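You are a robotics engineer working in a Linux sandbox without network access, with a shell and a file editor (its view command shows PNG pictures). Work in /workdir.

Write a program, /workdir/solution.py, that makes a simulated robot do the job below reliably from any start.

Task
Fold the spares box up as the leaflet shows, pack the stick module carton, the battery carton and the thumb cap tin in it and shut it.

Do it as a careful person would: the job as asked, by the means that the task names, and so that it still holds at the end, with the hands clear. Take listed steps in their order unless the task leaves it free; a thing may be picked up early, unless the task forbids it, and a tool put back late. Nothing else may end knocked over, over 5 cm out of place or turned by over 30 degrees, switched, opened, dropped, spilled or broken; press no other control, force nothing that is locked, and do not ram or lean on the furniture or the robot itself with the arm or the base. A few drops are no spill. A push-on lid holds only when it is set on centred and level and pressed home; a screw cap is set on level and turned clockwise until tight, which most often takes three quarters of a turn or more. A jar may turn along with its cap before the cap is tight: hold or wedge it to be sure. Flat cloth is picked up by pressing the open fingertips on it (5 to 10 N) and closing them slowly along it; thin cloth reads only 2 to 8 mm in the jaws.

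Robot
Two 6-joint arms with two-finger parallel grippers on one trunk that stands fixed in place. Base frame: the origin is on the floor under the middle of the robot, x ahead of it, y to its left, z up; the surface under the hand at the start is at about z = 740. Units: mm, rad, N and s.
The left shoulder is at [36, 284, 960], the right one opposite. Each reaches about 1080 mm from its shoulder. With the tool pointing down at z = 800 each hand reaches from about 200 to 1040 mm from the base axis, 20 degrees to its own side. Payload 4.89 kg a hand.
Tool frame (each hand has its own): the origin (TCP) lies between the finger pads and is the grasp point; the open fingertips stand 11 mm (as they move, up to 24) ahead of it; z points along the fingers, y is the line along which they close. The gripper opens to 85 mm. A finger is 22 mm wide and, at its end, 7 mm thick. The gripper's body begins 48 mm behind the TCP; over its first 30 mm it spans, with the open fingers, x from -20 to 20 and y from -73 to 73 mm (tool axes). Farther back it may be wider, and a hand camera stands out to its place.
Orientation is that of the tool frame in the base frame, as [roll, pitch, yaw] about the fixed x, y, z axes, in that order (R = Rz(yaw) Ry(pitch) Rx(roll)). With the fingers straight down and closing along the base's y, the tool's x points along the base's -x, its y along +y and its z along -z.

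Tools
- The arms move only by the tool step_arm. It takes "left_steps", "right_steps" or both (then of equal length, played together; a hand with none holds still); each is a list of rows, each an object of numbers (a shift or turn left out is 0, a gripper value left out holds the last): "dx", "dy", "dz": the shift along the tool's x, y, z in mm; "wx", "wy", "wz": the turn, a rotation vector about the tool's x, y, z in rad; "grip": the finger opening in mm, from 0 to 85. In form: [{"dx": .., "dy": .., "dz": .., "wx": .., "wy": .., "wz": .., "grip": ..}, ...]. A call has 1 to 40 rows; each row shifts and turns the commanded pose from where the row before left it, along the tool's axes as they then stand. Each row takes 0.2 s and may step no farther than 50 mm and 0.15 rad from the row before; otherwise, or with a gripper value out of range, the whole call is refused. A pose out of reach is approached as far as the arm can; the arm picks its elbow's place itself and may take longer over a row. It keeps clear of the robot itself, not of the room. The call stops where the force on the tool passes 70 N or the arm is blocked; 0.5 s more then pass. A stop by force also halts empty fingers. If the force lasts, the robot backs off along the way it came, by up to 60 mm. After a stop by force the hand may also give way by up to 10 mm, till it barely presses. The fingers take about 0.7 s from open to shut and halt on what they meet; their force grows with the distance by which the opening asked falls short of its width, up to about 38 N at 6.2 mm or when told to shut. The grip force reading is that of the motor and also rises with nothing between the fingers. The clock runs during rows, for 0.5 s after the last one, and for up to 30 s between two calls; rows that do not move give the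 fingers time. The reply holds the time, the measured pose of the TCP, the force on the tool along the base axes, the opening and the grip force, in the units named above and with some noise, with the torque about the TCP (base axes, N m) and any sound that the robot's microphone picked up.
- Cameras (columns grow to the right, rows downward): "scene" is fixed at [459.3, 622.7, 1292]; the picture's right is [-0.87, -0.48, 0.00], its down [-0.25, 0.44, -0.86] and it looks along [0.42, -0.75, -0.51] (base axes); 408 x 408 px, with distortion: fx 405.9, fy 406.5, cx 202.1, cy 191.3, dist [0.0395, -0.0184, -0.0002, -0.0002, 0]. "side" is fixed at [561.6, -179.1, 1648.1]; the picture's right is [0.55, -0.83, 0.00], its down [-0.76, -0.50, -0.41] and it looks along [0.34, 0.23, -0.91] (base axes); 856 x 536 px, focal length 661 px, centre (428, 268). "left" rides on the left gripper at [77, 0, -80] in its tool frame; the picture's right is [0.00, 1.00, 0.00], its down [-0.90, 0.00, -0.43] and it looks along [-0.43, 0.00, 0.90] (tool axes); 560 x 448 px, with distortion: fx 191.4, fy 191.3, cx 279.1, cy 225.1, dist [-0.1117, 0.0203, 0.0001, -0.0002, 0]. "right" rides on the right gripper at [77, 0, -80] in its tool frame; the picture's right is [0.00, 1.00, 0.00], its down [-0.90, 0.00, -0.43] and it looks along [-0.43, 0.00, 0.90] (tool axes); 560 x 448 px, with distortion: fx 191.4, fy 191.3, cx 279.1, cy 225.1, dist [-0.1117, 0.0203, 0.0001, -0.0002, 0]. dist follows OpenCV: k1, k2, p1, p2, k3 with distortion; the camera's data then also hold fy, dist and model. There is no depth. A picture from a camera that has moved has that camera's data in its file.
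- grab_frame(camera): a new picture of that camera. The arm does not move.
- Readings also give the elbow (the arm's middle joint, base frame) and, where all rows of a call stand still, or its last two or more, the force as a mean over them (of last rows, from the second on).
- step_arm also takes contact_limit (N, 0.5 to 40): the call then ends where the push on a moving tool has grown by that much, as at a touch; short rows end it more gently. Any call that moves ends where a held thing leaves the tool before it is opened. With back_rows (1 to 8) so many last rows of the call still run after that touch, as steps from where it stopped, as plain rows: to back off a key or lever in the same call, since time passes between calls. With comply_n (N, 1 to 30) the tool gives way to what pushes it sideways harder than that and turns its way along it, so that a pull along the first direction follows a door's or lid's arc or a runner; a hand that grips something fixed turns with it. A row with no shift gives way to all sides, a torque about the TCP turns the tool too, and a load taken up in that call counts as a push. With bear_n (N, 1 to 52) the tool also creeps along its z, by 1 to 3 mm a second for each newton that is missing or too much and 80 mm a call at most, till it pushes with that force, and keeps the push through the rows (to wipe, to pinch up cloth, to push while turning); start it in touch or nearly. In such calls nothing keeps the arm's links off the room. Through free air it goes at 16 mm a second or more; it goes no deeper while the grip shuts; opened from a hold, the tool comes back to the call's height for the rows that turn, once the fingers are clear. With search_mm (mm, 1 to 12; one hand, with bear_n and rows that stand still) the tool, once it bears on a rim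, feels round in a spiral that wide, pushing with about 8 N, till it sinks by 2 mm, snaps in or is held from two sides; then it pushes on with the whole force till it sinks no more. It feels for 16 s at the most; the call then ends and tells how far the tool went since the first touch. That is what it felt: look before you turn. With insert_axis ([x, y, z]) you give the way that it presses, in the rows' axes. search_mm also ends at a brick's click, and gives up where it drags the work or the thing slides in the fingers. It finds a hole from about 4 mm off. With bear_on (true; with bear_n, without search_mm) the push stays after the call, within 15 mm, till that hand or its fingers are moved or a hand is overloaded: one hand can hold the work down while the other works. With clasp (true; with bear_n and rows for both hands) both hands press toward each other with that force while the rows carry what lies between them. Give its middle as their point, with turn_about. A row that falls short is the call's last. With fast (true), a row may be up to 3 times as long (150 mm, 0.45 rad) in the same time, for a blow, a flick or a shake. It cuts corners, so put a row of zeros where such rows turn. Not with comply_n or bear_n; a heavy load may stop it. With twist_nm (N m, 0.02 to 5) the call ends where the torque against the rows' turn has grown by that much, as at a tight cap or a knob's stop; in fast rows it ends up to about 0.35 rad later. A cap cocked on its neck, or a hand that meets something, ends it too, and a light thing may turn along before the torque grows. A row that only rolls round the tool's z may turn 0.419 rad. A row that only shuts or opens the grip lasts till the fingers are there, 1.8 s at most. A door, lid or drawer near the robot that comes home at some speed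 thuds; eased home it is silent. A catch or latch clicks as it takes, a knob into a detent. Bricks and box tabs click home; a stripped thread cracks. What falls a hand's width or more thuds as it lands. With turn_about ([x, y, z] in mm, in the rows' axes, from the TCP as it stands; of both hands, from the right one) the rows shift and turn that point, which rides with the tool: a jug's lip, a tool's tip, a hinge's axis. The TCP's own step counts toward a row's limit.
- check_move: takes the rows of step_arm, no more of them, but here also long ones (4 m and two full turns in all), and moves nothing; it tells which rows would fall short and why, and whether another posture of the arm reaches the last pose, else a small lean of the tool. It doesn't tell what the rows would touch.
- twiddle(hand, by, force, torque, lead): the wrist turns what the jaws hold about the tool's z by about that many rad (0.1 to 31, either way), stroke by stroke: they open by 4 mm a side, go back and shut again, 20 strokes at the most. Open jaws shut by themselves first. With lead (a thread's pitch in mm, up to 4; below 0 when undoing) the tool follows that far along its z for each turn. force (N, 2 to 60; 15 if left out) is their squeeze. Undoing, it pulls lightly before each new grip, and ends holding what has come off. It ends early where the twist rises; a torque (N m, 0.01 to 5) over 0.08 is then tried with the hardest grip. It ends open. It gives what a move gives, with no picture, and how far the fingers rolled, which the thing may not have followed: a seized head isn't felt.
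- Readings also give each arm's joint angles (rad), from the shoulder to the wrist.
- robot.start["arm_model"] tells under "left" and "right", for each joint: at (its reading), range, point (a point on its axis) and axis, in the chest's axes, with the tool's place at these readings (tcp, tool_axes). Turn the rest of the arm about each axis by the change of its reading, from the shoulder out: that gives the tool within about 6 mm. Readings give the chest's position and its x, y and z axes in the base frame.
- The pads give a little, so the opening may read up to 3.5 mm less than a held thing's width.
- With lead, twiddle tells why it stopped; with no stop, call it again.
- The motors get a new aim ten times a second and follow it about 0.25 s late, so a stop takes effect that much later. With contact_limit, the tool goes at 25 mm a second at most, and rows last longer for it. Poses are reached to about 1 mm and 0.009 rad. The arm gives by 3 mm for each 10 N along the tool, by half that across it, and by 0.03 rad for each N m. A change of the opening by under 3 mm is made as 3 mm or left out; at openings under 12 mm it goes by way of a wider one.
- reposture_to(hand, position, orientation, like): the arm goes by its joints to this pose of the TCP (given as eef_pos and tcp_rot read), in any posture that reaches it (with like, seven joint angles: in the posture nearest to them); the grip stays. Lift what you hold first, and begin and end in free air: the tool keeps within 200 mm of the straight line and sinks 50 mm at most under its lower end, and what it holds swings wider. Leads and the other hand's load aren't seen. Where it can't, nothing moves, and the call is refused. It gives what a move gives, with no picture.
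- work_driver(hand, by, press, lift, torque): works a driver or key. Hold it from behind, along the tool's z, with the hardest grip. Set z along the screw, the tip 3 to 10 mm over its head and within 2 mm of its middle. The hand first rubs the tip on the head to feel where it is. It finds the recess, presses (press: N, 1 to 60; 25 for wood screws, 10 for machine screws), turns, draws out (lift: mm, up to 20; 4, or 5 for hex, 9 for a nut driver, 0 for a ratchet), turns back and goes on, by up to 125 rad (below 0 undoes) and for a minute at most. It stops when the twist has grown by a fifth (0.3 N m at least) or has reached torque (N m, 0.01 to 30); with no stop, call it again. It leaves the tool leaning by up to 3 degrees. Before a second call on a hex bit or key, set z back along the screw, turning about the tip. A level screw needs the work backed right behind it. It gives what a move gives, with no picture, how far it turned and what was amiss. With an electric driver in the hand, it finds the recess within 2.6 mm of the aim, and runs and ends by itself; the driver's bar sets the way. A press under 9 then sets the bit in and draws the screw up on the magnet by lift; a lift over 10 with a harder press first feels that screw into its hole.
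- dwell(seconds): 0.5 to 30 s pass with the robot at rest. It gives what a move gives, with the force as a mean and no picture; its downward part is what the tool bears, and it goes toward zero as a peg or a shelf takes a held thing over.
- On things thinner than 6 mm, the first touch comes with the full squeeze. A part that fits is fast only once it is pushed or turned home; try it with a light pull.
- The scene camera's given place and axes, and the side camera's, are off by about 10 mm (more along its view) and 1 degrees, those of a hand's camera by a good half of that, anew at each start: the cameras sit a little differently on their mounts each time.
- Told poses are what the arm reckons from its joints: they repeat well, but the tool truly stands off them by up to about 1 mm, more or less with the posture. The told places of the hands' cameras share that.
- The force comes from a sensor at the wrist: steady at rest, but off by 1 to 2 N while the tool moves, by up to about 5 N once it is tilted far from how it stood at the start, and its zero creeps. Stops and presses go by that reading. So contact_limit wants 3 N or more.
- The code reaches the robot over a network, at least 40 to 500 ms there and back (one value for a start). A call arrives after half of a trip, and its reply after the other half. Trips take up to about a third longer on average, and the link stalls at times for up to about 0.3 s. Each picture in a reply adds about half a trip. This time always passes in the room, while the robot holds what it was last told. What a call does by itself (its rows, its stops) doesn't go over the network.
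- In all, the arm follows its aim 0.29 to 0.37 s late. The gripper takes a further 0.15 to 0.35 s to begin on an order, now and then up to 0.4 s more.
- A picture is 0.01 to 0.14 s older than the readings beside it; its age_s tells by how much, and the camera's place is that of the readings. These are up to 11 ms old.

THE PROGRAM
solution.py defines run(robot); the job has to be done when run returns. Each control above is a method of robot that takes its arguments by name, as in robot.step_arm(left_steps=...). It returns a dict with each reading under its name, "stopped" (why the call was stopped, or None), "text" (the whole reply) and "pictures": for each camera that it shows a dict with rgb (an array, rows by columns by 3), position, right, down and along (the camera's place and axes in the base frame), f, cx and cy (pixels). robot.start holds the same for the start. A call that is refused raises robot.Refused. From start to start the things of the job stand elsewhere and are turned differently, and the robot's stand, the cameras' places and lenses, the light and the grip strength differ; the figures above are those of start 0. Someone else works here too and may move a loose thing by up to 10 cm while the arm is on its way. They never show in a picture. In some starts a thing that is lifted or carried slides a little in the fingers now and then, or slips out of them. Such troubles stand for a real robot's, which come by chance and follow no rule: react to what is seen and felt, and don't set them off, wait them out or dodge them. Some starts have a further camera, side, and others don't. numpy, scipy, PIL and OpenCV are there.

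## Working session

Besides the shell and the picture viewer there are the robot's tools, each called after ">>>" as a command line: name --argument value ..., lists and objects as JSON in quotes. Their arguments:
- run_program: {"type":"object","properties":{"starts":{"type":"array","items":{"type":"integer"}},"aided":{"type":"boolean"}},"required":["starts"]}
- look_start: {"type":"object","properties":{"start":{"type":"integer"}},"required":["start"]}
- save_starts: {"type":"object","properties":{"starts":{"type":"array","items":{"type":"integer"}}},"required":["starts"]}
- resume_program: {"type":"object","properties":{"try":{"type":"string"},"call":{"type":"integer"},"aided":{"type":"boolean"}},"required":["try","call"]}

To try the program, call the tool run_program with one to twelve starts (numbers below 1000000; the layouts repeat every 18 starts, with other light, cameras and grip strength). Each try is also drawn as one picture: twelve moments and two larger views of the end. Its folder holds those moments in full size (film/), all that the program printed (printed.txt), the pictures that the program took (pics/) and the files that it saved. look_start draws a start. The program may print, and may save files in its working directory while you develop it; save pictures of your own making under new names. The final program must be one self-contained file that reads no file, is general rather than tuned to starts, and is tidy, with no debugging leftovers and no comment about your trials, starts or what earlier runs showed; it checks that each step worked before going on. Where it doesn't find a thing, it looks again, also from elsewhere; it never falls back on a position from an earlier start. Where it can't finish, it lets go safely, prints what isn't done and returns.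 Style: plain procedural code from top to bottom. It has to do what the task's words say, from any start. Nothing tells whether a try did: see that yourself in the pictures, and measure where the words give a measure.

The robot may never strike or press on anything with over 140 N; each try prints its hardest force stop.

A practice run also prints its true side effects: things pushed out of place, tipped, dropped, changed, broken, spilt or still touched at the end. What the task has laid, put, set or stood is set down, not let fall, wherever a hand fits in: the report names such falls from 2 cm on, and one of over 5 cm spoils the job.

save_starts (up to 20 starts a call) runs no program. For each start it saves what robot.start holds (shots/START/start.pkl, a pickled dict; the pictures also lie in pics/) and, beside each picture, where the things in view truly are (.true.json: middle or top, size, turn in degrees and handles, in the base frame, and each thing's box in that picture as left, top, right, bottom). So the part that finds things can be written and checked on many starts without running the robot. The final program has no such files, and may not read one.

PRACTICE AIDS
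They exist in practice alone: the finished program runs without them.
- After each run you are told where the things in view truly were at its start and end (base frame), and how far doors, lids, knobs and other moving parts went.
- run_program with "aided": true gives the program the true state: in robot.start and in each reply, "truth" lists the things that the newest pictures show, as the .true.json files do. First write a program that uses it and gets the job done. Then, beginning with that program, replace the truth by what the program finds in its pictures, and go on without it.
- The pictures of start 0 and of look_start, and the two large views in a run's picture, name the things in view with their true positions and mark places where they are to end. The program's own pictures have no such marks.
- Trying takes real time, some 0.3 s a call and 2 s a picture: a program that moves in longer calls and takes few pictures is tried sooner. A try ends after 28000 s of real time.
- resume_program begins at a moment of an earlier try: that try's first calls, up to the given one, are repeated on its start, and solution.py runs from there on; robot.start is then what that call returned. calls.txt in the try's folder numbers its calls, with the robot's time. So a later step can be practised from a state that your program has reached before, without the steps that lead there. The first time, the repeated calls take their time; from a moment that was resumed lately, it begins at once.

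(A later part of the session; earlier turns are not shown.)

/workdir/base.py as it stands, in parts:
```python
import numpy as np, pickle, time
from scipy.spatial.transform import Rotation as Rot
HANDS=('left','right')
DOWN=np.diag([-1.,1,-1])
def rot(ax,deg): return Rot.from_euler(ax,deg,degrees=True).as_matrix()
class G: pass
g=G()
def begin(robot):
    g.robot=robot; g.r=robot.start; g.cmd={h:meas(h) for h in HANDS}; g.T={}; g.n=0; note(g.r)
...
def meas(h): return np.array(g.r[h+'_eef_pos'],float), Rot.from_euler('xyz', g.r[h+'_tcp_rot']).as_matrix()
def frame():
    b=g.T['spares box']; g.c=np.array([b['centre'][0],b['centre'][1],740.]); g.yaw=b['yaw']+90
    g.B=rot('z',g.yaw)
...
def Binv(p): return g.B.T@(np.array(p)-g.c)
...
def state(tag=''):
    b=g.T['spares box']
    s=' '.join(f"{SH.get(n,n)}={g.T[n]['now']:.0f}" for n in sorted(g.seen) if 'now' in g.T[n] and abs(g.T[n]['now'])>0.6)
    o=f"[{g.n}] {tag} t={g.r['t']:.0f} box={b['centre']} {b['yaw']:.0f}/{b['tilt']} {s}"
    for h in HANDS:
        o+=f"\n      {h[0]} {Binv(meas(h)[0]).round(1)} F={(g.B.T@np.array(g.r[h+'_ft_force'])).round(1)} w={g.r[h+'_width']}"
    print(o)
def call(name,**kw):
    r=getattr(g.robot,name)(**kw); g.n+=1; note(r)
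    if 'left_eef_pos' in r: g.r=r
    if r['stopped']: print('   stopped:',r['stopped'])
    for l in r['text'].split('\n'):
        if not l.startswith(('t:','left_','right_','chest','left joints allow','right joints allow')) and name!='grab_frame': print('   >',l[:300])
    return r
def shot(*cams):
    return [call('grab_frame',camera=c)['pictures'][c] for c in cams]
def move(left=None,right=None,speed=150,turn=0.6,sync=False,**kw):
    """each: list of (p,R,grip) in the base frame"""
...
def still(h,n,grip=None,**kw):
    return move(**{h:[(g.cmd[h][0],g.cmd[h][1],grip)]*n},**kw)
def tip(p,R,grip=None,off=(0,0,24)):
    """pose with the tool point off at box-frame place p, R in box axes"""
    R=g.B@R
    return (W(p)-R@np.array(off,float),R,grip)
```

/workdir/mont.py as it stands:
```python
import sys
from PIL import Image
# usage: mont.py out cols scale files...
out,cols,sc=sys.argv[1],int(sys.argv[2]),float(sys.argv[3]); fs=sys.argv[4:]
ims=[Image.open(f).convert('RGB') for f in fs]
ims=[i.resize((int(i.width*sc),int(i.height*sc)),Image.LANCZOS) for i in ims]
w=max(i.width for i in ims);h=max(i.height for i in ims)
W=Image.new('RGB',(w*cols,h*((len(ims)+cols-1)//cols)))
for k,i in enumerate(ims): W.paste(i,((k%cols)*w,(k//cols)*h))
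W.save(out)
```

```bash
cd /workdir; head -45 runs/003_start0/printed.txt; P=runs/003_start0/pics; ls $P | grep png; python3 mont.py v/m.png 2 1.2 $(ls $P/*png | tail -4)
```

```text
[[-2.22044605e-16  1.00000000e+00  0.00000000e+00]
 [ 1.00000000e+00  2.22044605e-16  0.00000000e+00]
 [ 0.00000000e+00  0.00000000e+00 -1.00000000e+00]] [[-1.          0.          0.        ]
 [ 0.          0.93969262  0.34202014]
 [ 0.          0.34202014 -0.93969262]]
[2] above t=5 box=[751.0, 23.0, 741.0] -108/0 
      l [ -0.3 149.6  33.4] F=[-0.2 -0.1  0.3] w=0.0
      r [ -0.8 -47.8  34.6] F=[ 0.1 -0.3 -0.1] w=0.0
[3] held t=8 box=[753.0, 24.0, 741.0] -108/0 
      l [ -0.7 149.6  33.8] F=[-0.1  0.2  0.3] w=0.0
      r [  0.6 -42.6  25.3] F=[-2.9 -5.7 13.8] w=0.0
   stopped: stopped in row 8 (left hand): the force on the tool changed by as much as was asked; the commanded pose now lies on the row's line, as far along as the tool got
   > stopped in row 8 (left hand): the force on the tool changed by as much as was asked; the commanded pose now lies on the row's line, as far along as the tool got
[4] touch t=10 box=[753.0, 24.0, 741.0] -108/0 
      l [ -1.1 149.1  23.2] F=[-0.2  0.2  0.5] w=0.0
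      r [  0.6 -42.4  25.3] F=[-2.6 -5.3 14. ] w=0.0
[5] still t=13 box=[753.0, 24.0, 741.0] -108/0 
      l [ -0.8 149.6  23.2] F=[-0.3 -0.4  2.1] w=0.0
      r [  0.6 -42.4  25.4] F=[-0.6 -3.2 13.3] w=0.0
[6] up t=14 box=[753.0, 24.0, 741.0] -108/0 
      l [  1.2 150.4  23.6] F=[-0.4  0.2  0. ] w=0.0
      r [  0.6 -42.4  25.3] F=[-1.1 -3.6 15. ] w=0.0
   stopped: stopped in row 8 (left hand): the force on the tool changed by as much as was asked; the commanded pose now lies on the row's line, as far along as the tool got
   > stopped in row 8 (left hand): the force on the tool changed by as much as was asked; the commanded pose now lies on the row's line, as far along as the tool got
[7] edge t=17 box=[753.0, 25.0, 741.0] -108/0 
      l [  1.  142.7  24.1] F=[ 0.7  1.4 -0.2] w=0.0
      r [  0.6 -42.4  25.3] F=[-1.  -4.  15.2] w=0.0
[8] lift t=18 box=[753.0, 25.0, 741.0] -108/0 Ls=1
      l [ -0.3 141.8  27.8] F=[-0.4  0.5 -0.1] w=0.0
      r [  0.6 -42.4  25.3] F=[-1.3 -3.9 15.2] w=0.0
[9] lift t=20 box=[753.0, 25.0, 741.0] -108/0 Ls=1
      l [ -0.3 141.2  30.8] F=[ 0.2  0.2 -0.2] w=0.0
      r [  0.6 -42.4  25.3] F=[-1.2 -3.4 14.9] w=0.0
[10] lift t=21 box=[753.0, 25.0, 741.0] -108/0 Ls=1
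      l [-1.000e-01  1.402e+02  3.490e+01] F=[-0.4  0.6  0.1] w=0.0
      r [  0.6 -42.4  25.3] F=[-1.2 -3.  15. ] w=0.0
[11] lift t=22 box=[753.0, 25.0, 741.0] -108/0 Ls=1
      l [ -0.3 138.8  40.1] F=[-0.3  0.4 -0.2] w=0.0
      r [  0.6 -42.4  25.3] F=[-1.  -3.5 14.7] w=0.0
[12] lift t=24 box=[753.0, 25.0, 741.0] -108/0 Ls=1
      l [ -0.3 127.2  43.2] F=[ 0.3  0.2 -0.2] w=0.0
      r [  0.6 -42.3  25.3] F=[-0.9 -3.3 14.9] w=0.0
[18] push 115 t=29 box=[753.0, 25.0, 741.0] -108/0 Ls=1
      l [ -0.5 114.8  44.8] F=[-0.2  0.5 -0.1] w=0.0
      r [  0.6 -42.3  25.3] F=[-0.9 -3.2 14.8] w=0.0
000_left.png
000_right.png
000_scene.png
000_side.png
002_side.png
017_side.png
018_scene.png
019_left.png
020_right.png
047_side.png
048_scene.png
049_left.png
050_right.png
```

View /workdir/v/m.png

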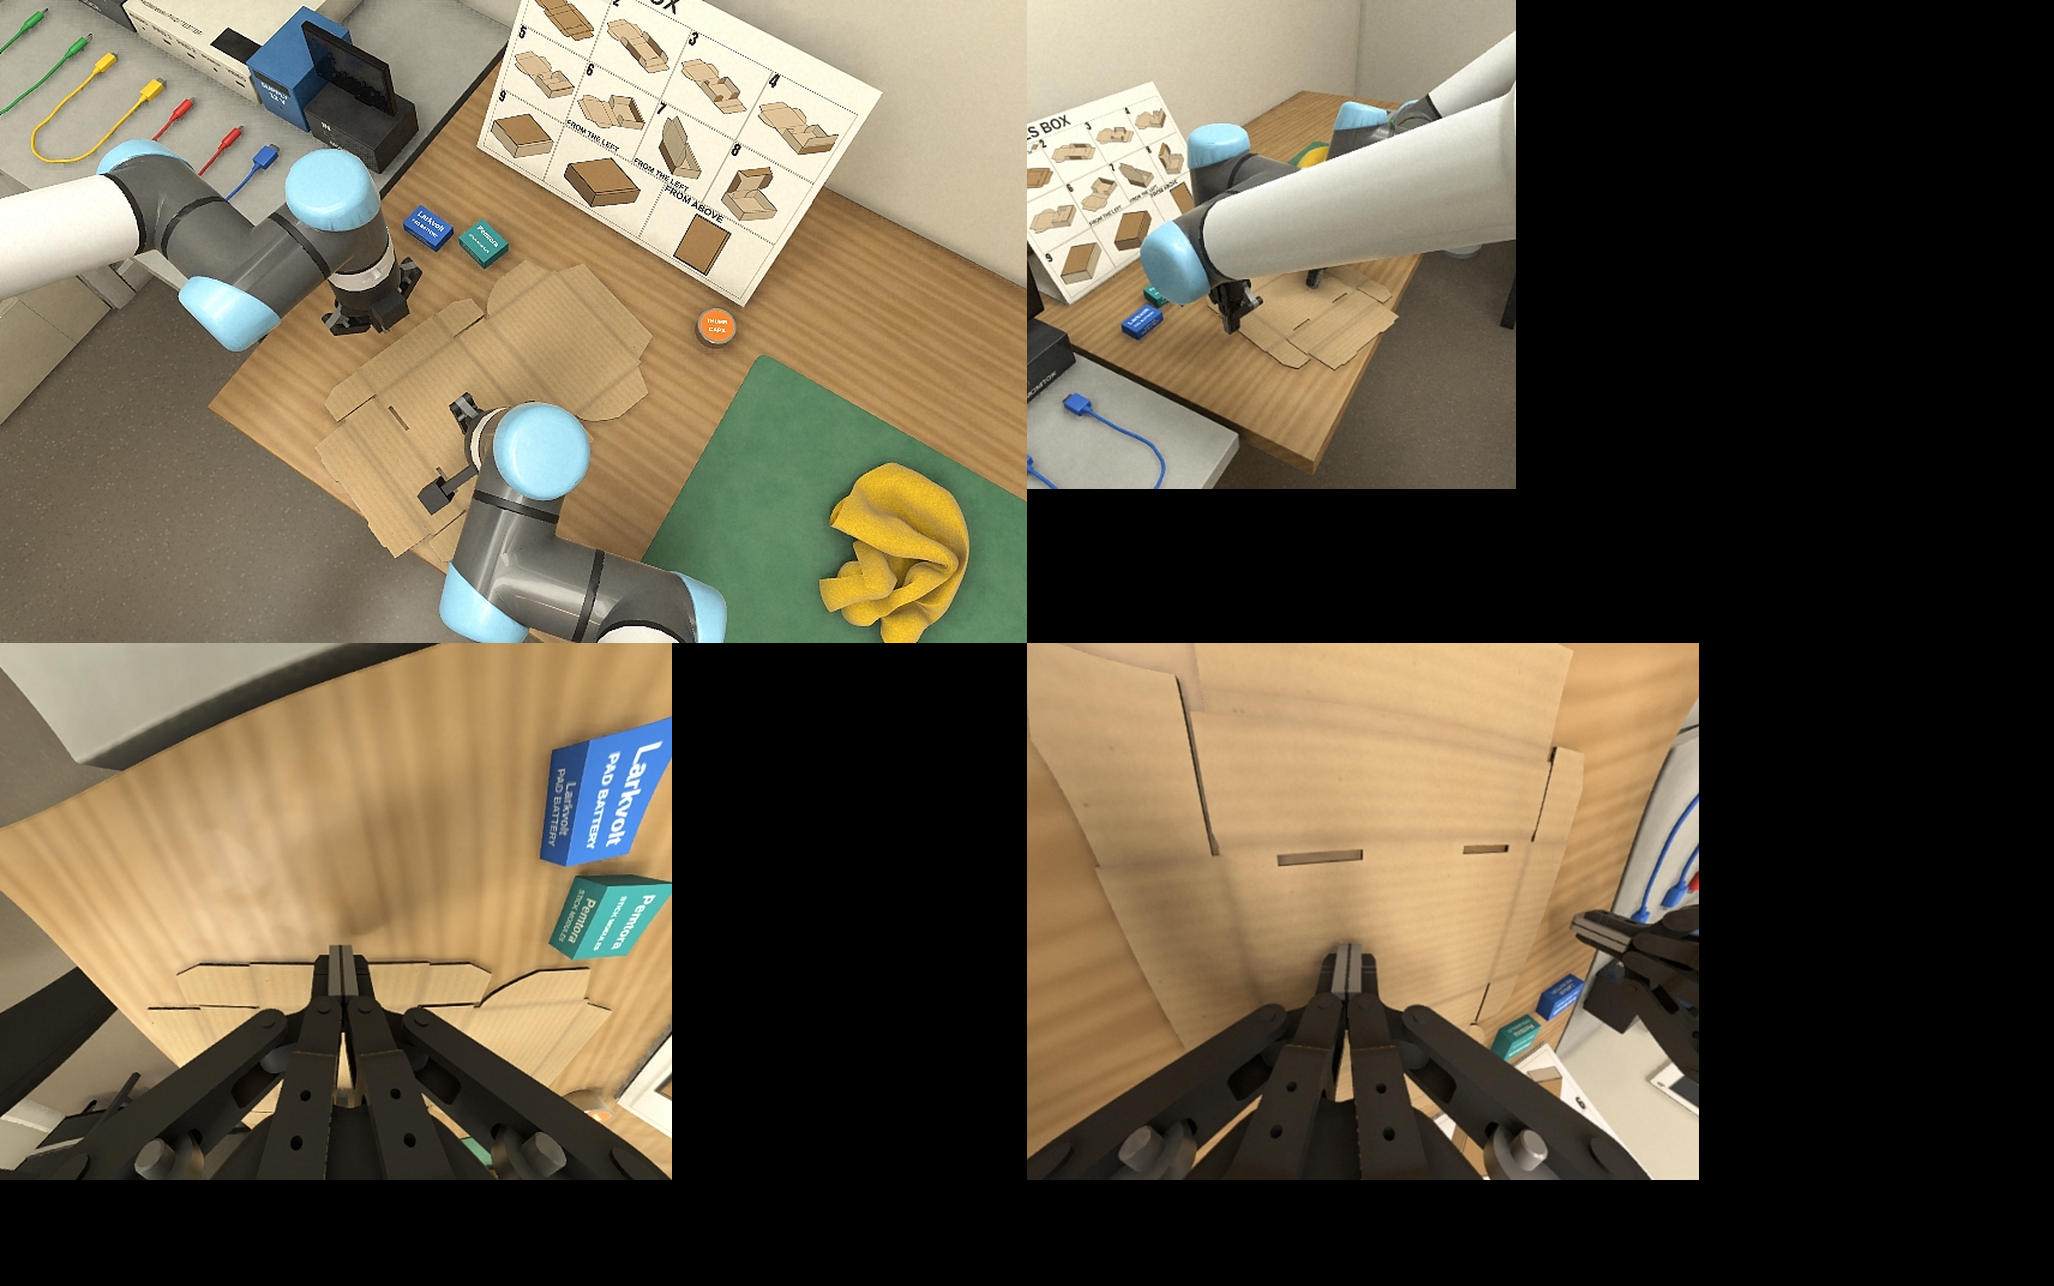

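```bash
cd /workdir; python3 - <<'EOF'
s=open('base.py').read()
s=s.replace("import numpy as np, pickle, time","import numpy as np, pickle, time\nnp.set_printoptions(suppress=True)\nLOG=open('log.txt','w')\ndef print(*a):\n    LOG.write(' '.join(map(str,a))+'\\n'); LOG.flush()")
s=s.replace("""o+=f"\\n      {h[0]} {""","""o+=f" | {h[0]} {""")
s=s.replace("    if r['stopped']: print('   stopped:',r['stopped'])\n","")
s=s.replace("print('   >',l[:300])","print('   >',l[:60] if 'as much as was asked' in l else l[:300])")
s=s.replace("""box={b['centre']} {b['yaw']:.0f}/{b['tilt']}""","""box={tuple(map(int,b['centre']))} {b['yaw']+90:.0f}/{b['tilt']}""")
open('base.py','w').write(s)
EOF
cat > e1.py <<'EOF'
def run(robot):
    begin(robot); frame(); g.yaw=-17.6; g.B=rot('z',g.yaw)
    RR=rot('x',20)@DOWN
    RL=rot('z',-90)@DOWN
    move(left=[tip((0,150,150),RL,0),tip((0,150,10),RL,0)],right=[tip((0,-40,150),RR,0),tip((0,-40,8),RR,0)])
    shot('side'); state('above')
    still('right',8,bear_n=20,bear_on=True,sync=True); state('held')
    move(left=[tip((0,150,-6),RL)],speed=10,contact_limit=3); state('touch')
    z=Binv(meas('left')[0])[2]-24
    move(left=[tip((0,150,z+1.0),RL)]); state('up')
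    move(left=[tip((0,130,z+1.0),RL)],speed=8,contact_limit=4); state('edge')
    v=Binv(meas('left')[0])[1]
    for dz,dv in ((0,1),(0,2),(2,2.5),(4,3),(7,3.5),(10,4.5),(15,7),(18,15)):
        move(left=[tip((0,v-dv,z+1.0+dz),RL)]*3,speed=20); state('lift')
    for vv in (115,105,98,90,80,70):
        move(left=[tip((0,vv,20),RL)]*4,speed=40); state(f'push {vv}')
        move(left=[tip((0,150,20),RL)],speed=80); state('back')
    call('dwell',seconds=10); state('later')
    shot('side','scene','left','right')
EOF
cat base.py e1.py > solution.py
```

```text
(no output)
```

>>> run_program --starts '[0]' --aided true

```text
start 0: the program ran to its end; ended at 69 s after 31 calls; force stops 0; side effects: spares box is still touched; picture: runs/004_start0/film.png
truly, at the start (base frame, mm): spares box middle [751.0, 23.0, 741.0], turned -108.0 degrees; stick module carton middle [963.0, 133.0, 750.0], turned -105.0 degrees; spares box inside top [753.0, 22.0, 743.0], turned -108.0 degrees; battery carton middle [943.0, 207.0, 749.0], turned -95.0 degrees; thumb cap tin middle [1022.0, -175.0, 750.0], turned -63.0 degrees; spares box right side middle [718.0, -81.0, 741.0], turned to 0.0 degrees (shut 90.0, open 0.0); spares box inner wall middle [624.0, 63.0, 741.0], turned to -0.0 degrees (shut 90.0, open 0.0); spares box right front ear middle [637.0, -55.0, 741.0], turned to -0.0 degrees (shut 90.0, open 0.0); spares box left front ear middle [702.0, 151.0, 741.0], turned to -0.0 degrees (shut 90.0, open 0.0); spares box wall top middle [648.0, 55.0, 741.0], turned to -0.0 degrees (shut 90.0, open 0.0); spares box right back ear middle [797.0, -105.0, 741.0], turned to 0.0 degrees (shut 90.0, open 0.0); spares box front wall middle [672.0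, 48.0, 741.0], turned to -0.0 degrees (shut 90.0, open 0.0); spares box right lid wing middle [878.0, -120.0, 741.0], turned to 0.0 degrees (shut 90.0, open 0.0); spares box left side middle [784.0, 126.0, 741.0], turned to 0.0 degrees (shut 90.0, open 0.0); spares box back wall middle [830.0, -2.0, 741.0], turned to -0.0 degrees (shut 90.0, open 0.0); spares box lid middle [905.0, -26.0, 741.0], turned to -0.0 degrees (shut 90.0, open 0.0)
truly, at the end (base frame, mm): spares box middle [753.0, 25.0, 741.0], turned -108.0 degrees; stick module carton middle [963.0, 133.0, 750.0], turned -105.0 degrees; spares box inside top [755.0, 25.0, 743.0], turned -108.0 degrees; battery carton middle [943.0, 207.0, 749.0], turned -95.0 degrees; thumb cap tin middle [1022.0, -175.0, 750.0], turned -63.0 degrees; spares box left side middle [786.0, 128.0, 742.0], turned to 0.4 degrees (shut 90.0, open 0.0); spares box right side middle [721.0, -78.0, 741.0], turned to 0.1 degrees (shut 90.0, open 0.0); spares box front wall middle [674.0, 50.0, 742.0], turned to 0.0 degrees (shut 90.0, open 0.0); spares box back wall middle [833.0, 0.0, 741.0], turned to 0.1 degrees (shut 90.0, open 0.0); spares box left back ear middle [865.0, 103.0, 742.0], turned to 0.1 degrees (shut 90.0, open 0.0); spares box left front ear middle [705.0, 154.0, 742.0], turned to 0.0 degrees (shut 90.0, open 0.0); spares box right back ear middle [799.0, -103.0, 742.0], turned to 0.1 degrees (shut 90.0, open 0.0); spares box right front ear middle [639.0, -52.0, 742.0], turned to 0.0 degrees (shut 90.0, open 0.0); spares box wall top middle [650.0, 58.0, 742.0], turned to -0.0 degrees (shut 90.0, open 0.0); spares box inner wall middle [627.0, 65.0, 742.0], turned to -0.0 degrees (shut 90.0, open 0.0); spares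 box lid middle [907.0, -23.0, 742.0], turned to -0.1 degrees (shut 90.0, open 0.0)
truly, parts that move: spares box right side turns from 90 (shut) to 0 (open) degrees: 0 at the start, 0 to 0.1 on the way, 0.1 at the end; spares box inner wall turns from 90 (shut) to 0 (open) degrees: -0 at the start, -0 to -0 on the way, -0 at the end; spares box right front ear turns from 90 (shut) to 0 (open) degrees: -0 at the start, -0 to -0 on the way, 0 at the end; spares box left front ear turns from 90 (shut) to 0 (open) degrees: -0 at the start, -0 to -0 on the way, 0 at the end; spares box wall top turns from 90 (shut) to 0 (open) degrees: -0 at the start, -0 to -0 on the way, -0 at the end; spares box right back ear turns from 90 (shut) to 0 (open) degrees: 0 at the start, 0 to 0.1 on the way, 0.1 at the end; spares box front wall turns from 90 (shut) to 0 (open) degrees: -0 at the start, -0 to -0 on the way, 0 at the end; spares box right lid wing turns from 90 (shut) to 0 (open) degrees: 0 at the start, 0 to 0 on the way, 0 at the end
```

```bash
cd /workdir; cat $(ls -d runs/* | tail -1)/log.txt
```

```text
[2] above t=5 box=(751, 23, 741) -18/0  | l [  0.  149.7  33.7] F=[ 0.3 -0.   0.6] w=0.0 | r [ -0.5 -48.   31.1] F=[-0.1 -0.3 -0.1] w=0.0
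[3] held t=8 box=(753, 24, 741) -18/0  | l [ -0.2 149.5  34.2] F=[-0.   0.1  0.1] w=0.0 | r [  0.2 -43.9  25.2] F=[-2.2 -7.5 19.4] w=0.0
   > stopped in row 8 (left hand): the force on the tool changed 
[4] touch t=10 box=(753, 25, 741) -18/0  | l [ -1.1 149.2  23.4] F=[0.4 0.2 0.2] w=0.0 | r [  0.2 -43.7  25.2] F=[-2.3 -7.4 19.5] w=0.0
[5] up t=12 box=(753, 25, 741) -18/0  | l [  0.8 150.1  23.7] F=[-0.5  0.3  0.2] w=0.0 | r [  0.3 -43.6  25.2] F=[-1.8 -7.1 19.5] w=0.0
   > stopped in row 8 (left hand): the force on the tool changed 
[6] edge t=14 box=(753, 25, 741) -18/0  | l [  0.4 143.   24.5] F=[ 0.2  1.  -0.1] w=0.0 | r [  0.3 -43.6  25.2] F=[-1.7 -7.2 19.8] w=0.0
[7] lift t=16 box=(753, 25, 741) -18/0  | l [  0.6 143.   24.1] F=[-0.7  2.8  0.2] w=0.0 | r [  0.4 -43.5  25.2] F=[-1.6 -6.7 19.5] w=0.0
[8] lift t=17 box=(753, 25, 741) -18/0  | l [  0.6 143.   24. ] F=[0.4 4.2 0.5] w=0.0 | r [  0.3 -43.4  25.2] F=[-1.6 -6.6 19.5] w=0.0
[9] lift t=19 box=(753, 25, 741) -18/0 Ls=2 | l [  0.3 142.8  25.6] F=[ 0.6  7.6 -0.5] w=0.0 | r [  0.3 -43.4  25.2] F=[-1.9 -6.7 19.4] w=0.0
[10] lift t=20 box=(753, 25, 741) -18/0 Ls=5 | l [  0.2 142.9  27.6] F=[ 0.6  7.2 -1.1] w=0.0 | r [  0.3 -43.4  25.2] F=[-1.6 -7.  19.3] w=0.0
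[11] lift t=22 box=(753, 25, 741) -18/0  | l [  0.1 140.   31.1] F=[ 0.1  0.3 -0.1] w=0.0 | r [  0.3 -43.4  25.2] F=[-1.5 -6.1 19.3] w=0.0
[12] lift t=23 box=(753, 25, 741) -18/0  | l [  0.1 139.   34.1] F=[ 0.1  0.1 -0.4] w=0.0 | r [  0.3 -43.3  25.2] F=[-1.6 -6.2 19.4] w=0.0
[13] lift t=25 box=(753, 25, 741) -18/0  | l [ -0.2 136.3  38.8] F=[-0.1  0.2 -0.3] w=0.0 | r [  0.4 -43.3  25.2] F=[-1.5 -5.9 19.3] w=0.0
[14] lift t=27 box=(753, 25, 741) -18/0  | l [ -0. 128.  42.] F=[-0.1  0.3 -0.1] w=0.0 | r [  0.4 -43.1  25. ] F=[-1.4 -5.9 19.1] w=0.0
[15] push 115 t=29 box=(753, 25, 741) -18/0  | l [ -0.3 115.1  43.7] F=[-0.2  0.5  0. ] w=0.0 | r [  0.4 -43.1  25. ] F=[-1.3 -5.4 19.3] w=0.0
[16] back t=30 box=(753, 25, 741) -18/0  | l [ -0.1 150.4  44. ] F=[ 0.2 -0.   0.1] w=0.0 | r [  0.5 -43.   25. ] F=[-1.4 -6.  19.3] w=0.0
[17] push 105 t=33 box=(753, 25, 741) -18/0  | l [ -0.1 105.3  43.6] F=[-0.1  0.6  0.3] w=0.0 | r [  0.5 -43.   25. ] F=[-1.3 -4.9 19.2] w=0.0
[18] back t=35 box=(753, 25, 741) -18/0  | l [  0.9 150.3  43.2] F=[ 0.1 -0.4  0.4] w=0.0 | r [  0.5 -42.9  25. ] F=[-1.3 -5.  19. ] w=0.0
[19] push 98 t=38 box=(753, 25, 741) -18/0  | l [ 0.5 98.9 43.5] F=[ 0.1  0.3 -0.2] w=0.0 | r [  0.5 -42.9  25. ] F=[-1.  -4.7 19.2] w=0.0
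[20] back t=40 box=(753, 25, 741) -18/0  | l [  1.  150.9  43.2] F=[-0.1 -0.1  0. ] w=0.0 | r [  0.5 -42.7  25. ] F=[-0.9 -5.5 19.2] w=0.0
[21] push 90 t=44 box=(753, 25, 741) -18/0  | l [ 0.5 90.7 43.4] F=[0.1 0.  0.1] w=0.0 | r [  0.5 -42.7  24.9] F=[-1.5 -3.8 19. ] w=0.0
[22] back t=45 box=(753, 25, 741) -18/0  | l [  1.2 151.2  43.4] F=[-0.6  0.1  0.1] w=0.0 | r [  0.5 -42.7  24.9] F=[-1.6 -4.3 19.2] w=0.0
[23] push 80 t=48 box=(753, 25, 741) -18/0  | l [ 0.7 80.9 42.9] F=[-0.3  0.3 -0.2] w=0.0 | r [  0.5 -42.7  24.9] F=[-1.5 -3.4 19. ] w=0.0
[24] back t=50 box=(753, 25, 741) -18/0  | l [  0.6 150.9  42.9] F=[-0.2 -0.3 -0.3] w=0.0 | r [  0.5 -42.7  24.9] F=[-1.3 -3.4 18.6] w=0.0
[25] push 70 t=54 box=(753, 25, 741) -18/0  | l [ 0.8 71.  43.5] F=[-0.2  0.3 -0.2] w=0.0 | r [  0.6 -42.6  24.9] F=[-1.5 -3.4 19. ] w=0.0
[26] back t=56 box=(753, 25, 741) -18/0  | l [  0.3 150.3  43.5] F=[ 0.  -0.1  0.1] w=0.0 | r [  0.6 -42.6  24.9] F=[-1.8 -4.3 19.5] w=0.0
[27] later t=67 box=(753, 25, 741) -18/0  | l [  0.6 150.9  43.6] F=[-0.  -0.2 -0.2] w=0.0 | r [  0.6 -42.5  24.9] F=[-1.4 -3.5 19. ] w=0.0
```

```bash
cd /workdir; cat > e1.py <<'EOF'
def lift(R0,grip,off,push,tilt1,tag):
    """off: tool point of the leading lower edge of the tip"""
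    print('=====',tag)
    move(left=[tip((0,140,40),R0,grip,off),tip((0,140,6),R0,grip,off)])
    move(left=[tip((0,140,-6),R0,grip,off)],speed=10,contact_limit=3)
    pt=lambda: Binv(meas('left')[0]+meas('left')[1]@np.array(off))
    z=pt()[2]; print('touch',pt())
    move(left=[tip((0,140,z+.3),R0,grip,off)])
    move(left=[tip((0,120,z+.3),R0,grip,off)],speed=8,contact_limit=4); print('edge',pt())
    v=pt()[1]
    for a in (0,3,6,9,12,16,22,30):
        t=np.radians(a); R=rot('x',-tilt1*min(1,a/12))@R0
        move(left=[tip((0,v-push-43*(1-np.cos(t)),z+.3+43*np.sin(t)),R,grip,off)]*3,speed=20); state(f'lift {a}'); print('      ',pt().round(1))
        if a>=6 and g.T['left side']['now']<a-5: break
    ok=g.T['left side']['now']>20
    move(left=[tip((0,150,20),R0,grip,off)]); state('back')
    return ok
def run(robot):
    begin(robot); frame(); g.yaw=-17.6; g.B=rot('z',g.yaw)
    RR=rot('x',10)@DOWN
    RL=rot('z',-90)@DOWN
    move(left=[tip((0,150,150),RL,0)],right=[tip((0,-50,150),RR,0),tip((0,-50,6),RR,0)])
    shot('side'); state('above')
    still('right',8,bear_n=25,bear_on=True,sync=True); state('held')
    ok=lift(rot('x',-4)@DOWN,85,(0,42.5,11),4,0,'pad face')
    if not ok: ok=lift(RL,0,(-11,0,24),5,15,'x face tilting')
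    if not ok: ok=lift(DOWN,0,(0,-7,24),5,15,'back face tilting')
    if ok:
      move(left=[tip((0,160,20),RL,0)]); move(left=[tip((0,160,6),RL,0)])
      for vv,z in ((125,8),(112,15),(105,20),(98,20),(90,20),(80,20),(70,20),(65,14)):
        move(left=[tip((0,vv,z),RL)]*4,speed=40); state(f'push {vv}')
        move(left=[tip((0,150,z),RL)],speed=80); state('back')
      call('dwell',seconds=10); state('later')
    shot('side','scene','left','right')
EOF
cat base.py e1.py > solution.py
```

```text
(no output)
```

>>> run_program --starts '[0]' --aided true

```text
start 0: the program ran to its end; ended at 88 s after 39 calls; force stops 1, the hardest at 70 N; side effects: spares box is still touched; picture: runs/005_start0/film.png
truly, at the start (base frame, mm): spares box middle [751.0, 23.0, 741.0], turned -108.0 degrees; stick module carton middle [963.0, 133.0, 750.0], turned -105.0 degrees; spares box inside top [753.0, 22.0, 743.0], turned -108.0 degrees; battery carton middle [943.0, 207.0, 749.0], turned -95.0 degrees; thumb cap tin middle [1022.0, -175.0, 750.0], turned -63.0 degrees; spares box right side middle [718.0, -81.0, 741.0], turned to 0.0 degrees (shut 90.0, open 0.0); spares box inner wall middle [624.0, 63.0, 741.0], turned to -0.0 degrees (shut 90.0, open 0.0); spares box right front ear middle [637.0, -55.0, 741.0], turned to -0.0 degrees (shut 90.0, open 0.0); spares box left front ear middle [702.0, 151.0, 741.0], turned to -0.0 degrees (shut 90.0, open 0.0); spares box wall top middle [648.0, 55.0, 741.0], turned to -0.0 degrees (shut 90.0, open 0.0); spares box right back ear middle [797.0, -105.0, 741.0], turned to 0.0 degrees (shut 90.0, open 0.0); spares box front wall middle [672.0, 48.0, 741.0], turned to -0.0 degrees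 (shut 90.0, open 0.0); spares box right lid wing middle [878.0, -120.0, 741.0], turned to 0.0 degrees (shut 90.0, open 0.0); spares box left side middle [784.0, 126.0, 741.0], turned to 0.0 degrees (shut 90.0, open 0.0); spares box back wall middle [830.0, -2.0, 741.0], turned to -0.0 degrees (shut 90.0, open 0.0); spares box lid middle [905.0, -26.0, 741.0], turned to -0.0 degrees (shut 90.0, open 0.0)
truly, at the end (base frame, mm): spares box middle [751.0, 16.0, 741.0], turned -107.0 degrees; stick module carton middle [963.0, 133.0, 750.0], turned -105.0 degrees; spares box inside top [752.0, 15.0, 743.0], turned -107.0 degrees; battery carton middle [943.0, 207.0, 749.0], turned -95.0 degrees; thumb cap tin middle [1022.0, -175.0, 750.0], turned -63.0 degrees; spares box left side middle [783.0, 118.0, 746.0], turned to 12.6 degrees (shut 90.0, open 0.0); spares box right side middle [719.0, -88.0, 742.0], turned to 0.1 degrees (shut 90.0, open 0.0); spares box front wall middle [671.0, 40.0, 742.0], turned to 0.2 degrees (shut 90.0, open 0.0); spares box back wall middle [830.0, -9.0, 741.0], turned to 0.0 degrees (shut 90.0, open 0.0); spares box left back ear middle [861.0, 94.0, 746.0], turned to 0.0 degrees (shut 90.0, open 0.0); spares box left front ear middle [701.0, 143.0, 746.0], turned to -0.0 degrees (shut 90.0, open 0.0); spares box right back ear middle [798.0, -112.0, 742.0], turned to 0.1 degrees (shut 90.0, open 0.0); spares box right front ear middle [637.0, -62.0, 742.0], turned to 0.2 degrees (shut 90.0, open 0.0); spares box wall top middle [648.0, 47.0, 742.0], turned to -0.0 degrees (shut 90.0, open 0.0); spares box inner wall middle [624.0, 55.0, 742.0], turned to -0.0 degrees (shut 90.0, open 0.0); spares box lid middle [905.0, -32.0,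 742.0], turned to -0.0 degrees (shut 90.0, open 0.0)
truly, parts that move: spares box right side turns from 90 (shut) to 0 (open) degrees: 0 at the start, 0 to 0.1 on the way, 0.1 at the end; spares box inner wall turns from 90 (shut) to 0 (open) degrees: -0 at the start, -0 to -0 on the way, -0 at the end; spares box right front ear turns from 90 (shut) to 0 (open) degrees: -0 at the start, -0 to 0.2 on the way, 0.2 at the end; spares box left front ear turns from 90 (shut) to 0 (open) degrees: -0 at the start, -0 to -0 on the way, -0 at the end; spares box wall top turns from 90 (shut) to 0 (open) degrees: -0 at the start, -0 to -0 on the way, -0 at the end; spares box right back ear turns from 90 (shut) to 0 (open) degrees: 0 at the start, 0 to 0.1 on the way, 0.1 at the end; spares box front wall turns from 90 (shut) to 0 (open) degrees: -0 at the start, -0 to 0.2 on the way, 0.2 at the end; spares box right lid wing turns from 90 (shut) to 0 (open) degrees: 0 at the start, 0 to 0 on the way, -0 at the end
```

```bash
cd /workdir; cat $(ls -d runs/* | tail -1)/log.txt | sed 's/| r .*//'
```

```text
[2] above t=5 box=(751, 23, 741) -18/0  | l [ -0.6 149.7 173.5] F=[-0.2  0.   0.2] w=0.0 
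[3] held t=8 box=(752, 23, 741) -18/0  | l [ -1.  149.6 173.9] F=[-0.3  0.3  0.2] w=0.0 
===== pad face
   > stopped in row 6 (left hand): the force on the tool changed 
touch [ -0.61178455 139.53818198  -0.68703525]
   > stopped in row 9 (left hand): the force on the tool changed 
edge [  0.47515683 130.45931602  -0.54535449]
[8] lift 0 t=20 box=(752, 24, 741) -18/0 Ls=2 | l [-0.  88.3 14.1] F=[ 0.6 11.4 -0.1] w=85.7 
       [ -0.1 130.    0.4]
[9] lift 3 t=22 box=(752, 24, 741) -17/0 Ls=4 | l [ 0.  88.2 16.2] F=[ 2.7 10.1  0.1] w=85.7 
       [  0.1 129.9   2.5]
[10] lift 6 t=23 box=(752, 24, 741) -17/0 Ls=7 | l [-0.1 88.3 18.2] F=[ 1.   8.6 -0.8] w=85.7 
       [ -0.1 130.    4.4]
[11] lift 9 t=24 box=(752, 24, 741) -17/0 Ls=10 | l [ 0.1 88.  20.7] F=[ 0.5  8.1 -1. ] w=85.7 
       [  0.  129.6   6.8]
[12] lift 12 t=26 box=(752, 24, 741) -17/0 Ls=12 | l [ 0.  87.5 22.4] F=[ 0.7  8.2 -1.3] w=85.7 
       [ -0.1 129.1   8.5]
[13] lift 16 t=28 box=(752, 24, 741) -17/0 Ls=17 | l [ 0.2 86.4 25.9] F=[ 0.1  9.3 -1.4] w=85.7 
       [  0.1 128.   12. ]
[14] lift 22 t=29 box=(752, 24, 741) -17/0 Ls=22 | l [ 0.1 85.  29.6] F=[ 0.9  8.6 -1.1] w=85.7 
       [ -0.  126.7  15.7]
[15] lift 30 t=31 box=(752, 24, 741) -17/0 Ls=31 | l [ 0.1 81.8 35.8] F=[ 0.5  7.7 -0.4] w=85.7 
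       [ -0.  123.4  21.9]
[16] back t=32 box=(752, 24, 741) -17/0 Ls=10 | l [ -0.3 108.3  34.2] F=[-0.1  0.1  0. ] w=85.3 
   > stops so far: 1, the hardest at 70 N
   > stopped in row 6 (right hand): the force on the tool passed its limit at 70 N (the readings are from after the stop); the commanded pose is now the measured one
[19] push 125 t=40 box=(751, 16, 741) -17/0 Ls=13 | l [  0.7 138.8  34.3] F=[-0.   0.4  0. ] w=0.0 
   > stops so far: 1, the hardest at 70 N
[20] back t=41 box=(751, 16, 741) -17/0 Ls=13 | l [  0.4 149.3  31.7] F=[-0.3 -0.3  0.2] w=0.0 
   > stops so far: 1, the hardest at 70 N
[21] push 112 t=43 box=(751, 15, 741) -17/0 Ls=13 | l [  0.2 112.3  38.8] F=[-0.2  0.7 -0.3] w=0.0 
   > stops so far: 1, the hardest at 70 N
[22] back t=45 box=(751, 15, 741) -17/0 Ls=13 | l [  0.1 149.8  38.9] F=[-0.1 -0.1 -0.2] w=0.0 
   > stops so far: 1, the hardest at 70 N
[23] push 105 t=47 box=(751, 15, 741) -17/0 Ls=13 | l [  0.2 105.   43.1] F=[0.1 0.1 0. ] w=0.0 
   > stops so far: 1, the hardest at 70 N
[24] back t=49 box=(751, 15, 741) -17/0 Ls=13 | l [ -0.1 149.9  43.9] F=[-0.4  0.1  0.3] w=0.0 
   > stops so far: 1, the hardest at 70 N
[25] push 98 t=52 box=(751, 15, 741) -17/0 Ls=13 | l [ 0.4 97.6 43. ] F=[ 0.2  0.3 -0.1] w=0.0 
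   > stops so far: 1, the hardest at 70 N
[26] back t=54 box=(751, 15, 741) -17/0 Ls=13 | l [  0.4 150.5  44. ] F=[-0.3  0.   0.1] w=0.0 
   > stops so far: 1, the hardest at 70 N
[27] push 90 t=57 box=(751, 15, 741) -17/0 Ls=13 | l [ 0.  89.8 43.9] F=[-0.   0.4 -0.4] w=0.0 
   > stops so far: 1, the hardest at 70 N
[28] back t=58 box=(751, 15, 741) -17/0 Ls=13 | l [ -0.1 150.5  43.5] F=[-0.2 -0.1  0.1] w=0.0 
   > stops so far: 1, the hardest at 70 N
[29] push 80 t=62 box=(751, 15, 741) -17/0 Ls=13 | l [ 0.4 79.9 43.6] F=[-0.2  0.3 -0.2] w=0.0 
   > stops so far: 1, the hardest at 70 N
[30] back t=64 box=(751, 15, 741) -17/0 Ls=13 | l [ -0.3 150.   43.4] F=[-0.2  0.4 -0.2] w=0.0 
   > stops so far: 1, the hardest at 70 N
[31] push 70 t=67 box=(751, 15, 741) -17/0 Ls=13 | l [-0.3 69.9 43.4] F=[-0.2  0.4 -0.1] w=0.0 
   > stops so far: 1, the hardest at 70 N
[32] back t=69 box=(751, 15, 741) -17/0 Ls=13 | l [  0.3 150.2  43.6] F=[ 0.1 -0.4 -0.2] w=0.0 
   > stops so far: 1, the hardest at 70 N
[33] push 65 t=73 box=(751, 15, 741) -17/0 Ls=13 | l [ 0.3 65.  38.2] F=[-0.   0.1  0.1] w=0.0 
   > stops so far: 1, the hardest at 70 N
[34] back t=75 box=(751, 16, 741) -17/0 Ls=13 | l [ -0.3 150.5  37.8] F=[ 0.1 -0.3 -0.2] w=0.0 
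   > stops so far: 1, the hardest at 70 N
[35] later t=86 box=(751, 16, 741) -17/0 Ls=13 | l [ -0.3 150.4  37.9] F=[ 0.1 -0.3  0.2] w=0.0 
```

```bash
cd /workdir; cat > e1.py <<'EOF'
def run(robot):
    begin(robot); frame(); g.yaw=-17.6; g.B=rot('z',g.yaw)
    RR=rot('x',20)@DOWN
    move(left=[tip((0,150,150),DOWN,85)],right=[tip((0,-62,150),RR,0),tip((0,-62,8),RR,0)])
    shot('side'); state('above')
    still('right',8,bear_n=25,bear_on=True,sync=True); state('held')
    R0=rot('x',-5)@DOWN; grip=85; off=(0,42.5,11)
    move(left=[tip((0,140,40),R0,grip,off),tip((0,140,6),R0,grip,off)])
    move(left=[tip((0,140,-6),R0,grip,off)],speed=10,contact_limit=3)
    pt=lambda: Binv(meas('left')[0]+meas('left')[1]@np.array(off))
    z=pt()[2]; print('touch',pt())
    move(left=[tip((0,140,z+.3),R0,grip,off)])
    move(left=[tip((0,120,z+.3),R0,grip,off)],speed=8,contact_limit=4); print('edge',pt())
    v=pt()[1]; h=v-43.5
    move(left=[tip((0,v-4-43*(1-np.cos(np.radians(a))),z+.3+43*np.sin(np.radians(a))),R0,grip,off) for a in (0,0,3,6,9,12,16,20,25,30)],speed=20); state('lift')
    for vv,zz in ((20,20),(10,20),(0,20),(-5,20),(-10,20),(-15,20),(-20,20),(-25,18),(-28,14),(-30,10),(-30,7)):
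        R=rot('x',-5-max(0,-vv)*.3)@DOWN
        move(left=[tip((0,h+vv,zz),R,grip,off)]*4,speed=40); state(f'push {vv}')
        move(left=[tip((0,h+max(vv+30,8),zz+2 if vv<0 else 12),R,grip,off)]*3,speed=60); state('back')
        if vv==-15: call('dwell',seconds=20); state('later'); shot('side','scene','left','right','side')
    call('dwell',seconds=30); state('later')
    shot('side','scene','left','right')
EOF
cat base.py e1.py > solution.py
```

```text
(no output)
```

>>> run_program --starts '[0]' --aided true

```text
start 0: the program ran to its end; ended at 124 s after 41 calls; force stops 0; side effects: spares box is still touched; picture: runs/006_start0/film.png
truly, at the start (base frame, mm): spares box middle [751.0, 23.0, 741.0], turned -108.0 degrees; stick module carton middle [963.0, 133.0, 750.0], turned -105.0 degrees; spares box inside top [753.0, 22.0, 743.0], turned -108.0 degrees; battery carton middle [943.0, 207.0, 749.0], turned -95.0 degrees; thumb cap tin middle [1022.0, -175.0, 750.0], turned -63.0 degrees; spares box right side middle [718.0, -81.0, 741.0], turned to 0.0 degrees (shut 90.0, open 0.0); spares box inner wall middle [624.0, 63.0, 741.0], turned to -0.0 degrees (shut 90.0, open 0.0); spares box right front ear middle [637.0, -55.0, 741.0], turned to -0.0 degrees (shut 90.0, open 0.0); spares box left front ear middle [702.0, 151.0, 741.0], turned to -0.0 degrees (shut 90.0, open 0.0); spares box wall top middle [648.0, 55.0, 741.0], turned to -0.0 degrees (shut 90.0, open 0.0); spares box right back ear middle [797.0, -105.0, 741.0], turned to 0.0 degrees (shut 90.0, open 0.0); spares box front wall middle [672.0, 48.0, 741.0], turned to -0.0 degrees (shut 90.0, open 0.0); spares box right lid wing middle [878.0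, -120.0, 741.0], turned to 0.0 degrees (shut 90.0, open 0.0); spares box left side middle [784.0, 126.0, 741.0], turned to 0.0 degrees (shut 90.0, open 0.0); spares box back wall middle [830.0, -2.0, 741.0], turned to -0.0 degrees (shut 90.0, open 0.0); spares box lid middle [905.0, -26.0, 741.0], turned to -0.0 degrees (shut 90.0, open 0.0)
truly, at the end (base frame, mm): spares box middle [755.0, 25.0, 741.0], turned -108.0 degrees; stick module carton middle [963.0, 133.0, 750.0], turned -105.0 degrees; spares box inside top [757.0, 24.0, 743.0], turned -108.0 degrees; battery carton middle [943.0, 207.0, 749.0], turned -95.0 degrees; thumb cap tin middle [1022.0, -175.0, 750.0], turned -63.0 degrees; spares box left side middle [782.0, 109.0, 763.0], turned to 84.5 degrees (shut 90.0, open 0.0); spares box right side middle [721.0, -78.0, 742.0], turned to 0.2 degrees (shut 90.0, open 0.0); spares box left front ear middle [703.0, 139.0, 762.0], turned to -9.2 degrees (shut 90.0, open 0.0); spares box left back ear middle [862.0, 87.0, 762.0], turned to -9.2 degrees (shut 90.0, open 0.0); spares box right back ear middle [800.0, -103.0, 742.0], turned to 0.2 degrees (shut 90.0, open 0.0); spares box right front ear middle [640.0, -51.0, 742.0], turned to 0.0 degrees (shut 90.0, open 0.0); spares box front wall middle [676.0, 51.0, 742.0], turned to 0.0 degrees (shut 90.0, open 0.0); spares box back wall middle [834.0, -1.0, 741.0], turned to 0.1 degrees (shut 90.0, open 0.0); spares box wall top middle [652.0, 58.0, 742.0], turned to -0.0 degrees (shut 90.0, open 0.0); spares box inner wall middle [629.0, 66.0, 742.0], turned to -0.0 degrees (shut 90.0, open 0.0); spares box right lid wing middle [880.0, -119.0, 742.0], turned to 0.0 degrees (shut 90.0, open 0.0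)
truly, parts that move: spares box right side turns from 90 (shut) to 0 (open) degrees: 0 at the start, 0 to 0.2 on the way, 0.2 at the end; spares box inner wall turns from 90 (shut) to 0 (open) degrees: -0 at the start, -0 to -0 on the way, -0 at the end; spares box right front ear turns from 90 (shut) to 0 (open) degrees: -0 at the start, -0 to -0 on the way, 0 at the end; spares box left front ear turns from 90 (shut) to 0 (open) degrees: -0 at the start, -24.3 to -0 on the way, -9.2 at the end; spares box wall top turns from 90 (shut) to 0 (open) degrees: -0 at the start, -0 to -0 on the way, -0 at the end; spares box right back ear turns from 90 (shut) to 0 (open) degrees: 0 at the start, 0 to 0.2 on the way, 0.2 at the end; spares box front wall turns from 90 (shut) to 0 (open) degrees: -0 at the start, -0 to -0 on the way, 0 at the end; spares box right lid wing turns from 90 (shut) to 0 (open) degrees: 0 at the start, 0 to 0 on the way, 0 at the end
```

```bash
cd /workdir; cat $(ls -d runs/* | tail -1)/log.txt | sed 's/| r .*//'
```

```text
[2] above t=4 box=(751, 23, 741) -18/0  | l [ -0.1 150.  173.9] F=[-0.5  0.2  0.4] w=85.3 
[3] held t=7 box=(753, 25, 741) -18/0  | l [ -1.  149.6 174.6] F=[-0.1  0.5  0.4] w=85.3 
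   > stopped in row 6 (left hand): the force on the tool changed 
touch [ -1.13288624 139.77729729  -0.59294957]
   > stopped in row 8 (left hand): the force on the tool changed 
edge [  0.74593141 132.6619632   -0.51007624]
[8] lift t=19 box=(754, 26, 741) -17/0 Ls=31 | l [ 0.5 84.5 36.1] F=[0.7 8.7 0.2] w=85.7 
[9] push 20 t=21 box=(754, 25, 741) -18/0 Ls=46 | l [ 0.9 76.9 43. ] F=[-3.7 21.4 16.2] w=85.7 
[10] back t=23 box=(754, 25, 741) -18/0 Ls=21 | l [-0.2 98.  26.2] F=[-0.3 -0.2 -0.1] w=85.3 
[11] push 10 t=25 box=(754, 24, 741) -18/0 Ls=74 | l [-0.1 58.1 35.1] F=[-0.1  2.7  1.7] w=85.3 
[12] back t=27 box=(754, 25, 741) -18/0 Ls=37 | l [-0.6 87.3 25.6] F=[-0.1 -0.4 -0.3] w=85.3 
[13] push 0 t=30 box=(754, 25, 741) -18/0 Ls=91 | l [-0.1 48.6 34. ] F=[ 1.   5.8 -0.4] w=85.3 
[14] back t=32 box=(754, 25, 741) -18/0 Ls=46 | l [ 0.1 77.2 25.7] F=[ 0.2 -0.6 -0.1] w=85.3 
[15] push -5 t=35 box=(754, 25, 741) -18/0 Ls=108 | l [-0.6 43.5 34.2] F=[ 0.2  6.2 -1.7] w=85.3 
[16] back t=37 box=(754, 25, 741) -18/0 Ls=55 | l [-0.2 72.7 36.8] F=[ 0.1  0.  -0.2] w=85.3 
[17] push -10 t=39 box=(754, 25, 741) -18/0 Ls=117 | l [-0.2 40.  35.9] F=[ 0.7  5.5 -0.6] w=85.3 
[18] back t=41 box=(754, 25, 741) -18/0 Ls=62 | l [-0.4 68.3 38.3] F=[-0.2 -0.2 -0.3] w=85.3 
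[19] push -15 t=44 box=(754, 25, 741) -18/0 Ls=128 | l [-0.1 35.2 37.1] F=[0.1 4.6 0.1] w=85.3 
[20] back t=45 box=(754, 25, 741) -18/0 Ls=68 | l [-0.2 64.1 39.4] F=[-0.1 -0.3 -0.8] w=85.3 
[21] later t=66 box=(755, 26, 741) -18/0 Ls=68 | l [-0.2 64.1 39.4] F=[ 0.1 -0.1 -0.6] w=85.3 
[27] push -20 t=71 box=(755, 26, 741) -18/0 Ls=134 | l [-0.2 32.6 38.5] F=[ 0.2  9.1 -0.8] w=85.3 
[28] back t=73 box=(755, 26, 741) -18/0 Ls=74 | l [-0.1 59.4 40.6] F=[-0.3 -0.3 -0.7] w=85.3 
[29] push -25 t=76 box=(755, 25, 741) -18/0 Lbe=-7 Lfe=-7 Ls=138 | l [-0.3 31.3 38.5] F=[-1.1 16.2  0.9] w=85.3 
[30] back t=78 box=(755, 25, 741) -18/0 Lbe=-1 Lfe=-1 Ls=78 | l [-0.  57.6 39.2] F=[-0.1 -0.8 -0.7] w=85.3 
[31] push -28 t=80 box=(755, 25, 741) -18/0 Lbe=-14 Lfe=-14 Ls=141 | l [ 0.5 30.4 37.1] F=[ 0.4 18.8  4.2] w=85.7 
[32] back t=82 box=(755, 25, 741) -18/0 Lbe=-2 Lfe=-2 Ls=81 | l [-0.2 57.9 35.9] F=[-0.1 -0.8 -0.7] w=85.3 
[33] push -30 t=85 box=(754, 24, 741) -18/0 Lbe=-19 Lfe=-19 Ls=144 | l [ 1.3 29.8 35.7] F=[-0.  21.3  6.7] w=85.7 
[34] back t=87 box=(755, 24, 741) -18/0 Lbe=-6 Lfe=-6 Ls=83 | l [-0.4 58.1 32. ] F=[-0.1 -0.8 -0.9] w=85.3 
[35] push -30 t=90 box=(754, 23, 741) -18/0 Lbe=-24 Lfe=-24 Ls=145 | l [ 1.4 29.6 33.5] F=[-0.5 20.3  7.6] w=85.7 
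[36] back t=92 box=(755, 23, 741) -18/0 Lbe=-9 Lfe=-9 Ls=85 | l [-0.4 58.5 29.4] F=[-0.  -0.6 -0.9] w=85.3 
[37] later t=122 box=(755, 25, 741) -18/0 Lbe=-9 Lfe=-9 Ls=84 | l [-0.4 58.5 29.3] F=[ 0.1 -0.6 -0.9] w=85.3 
```

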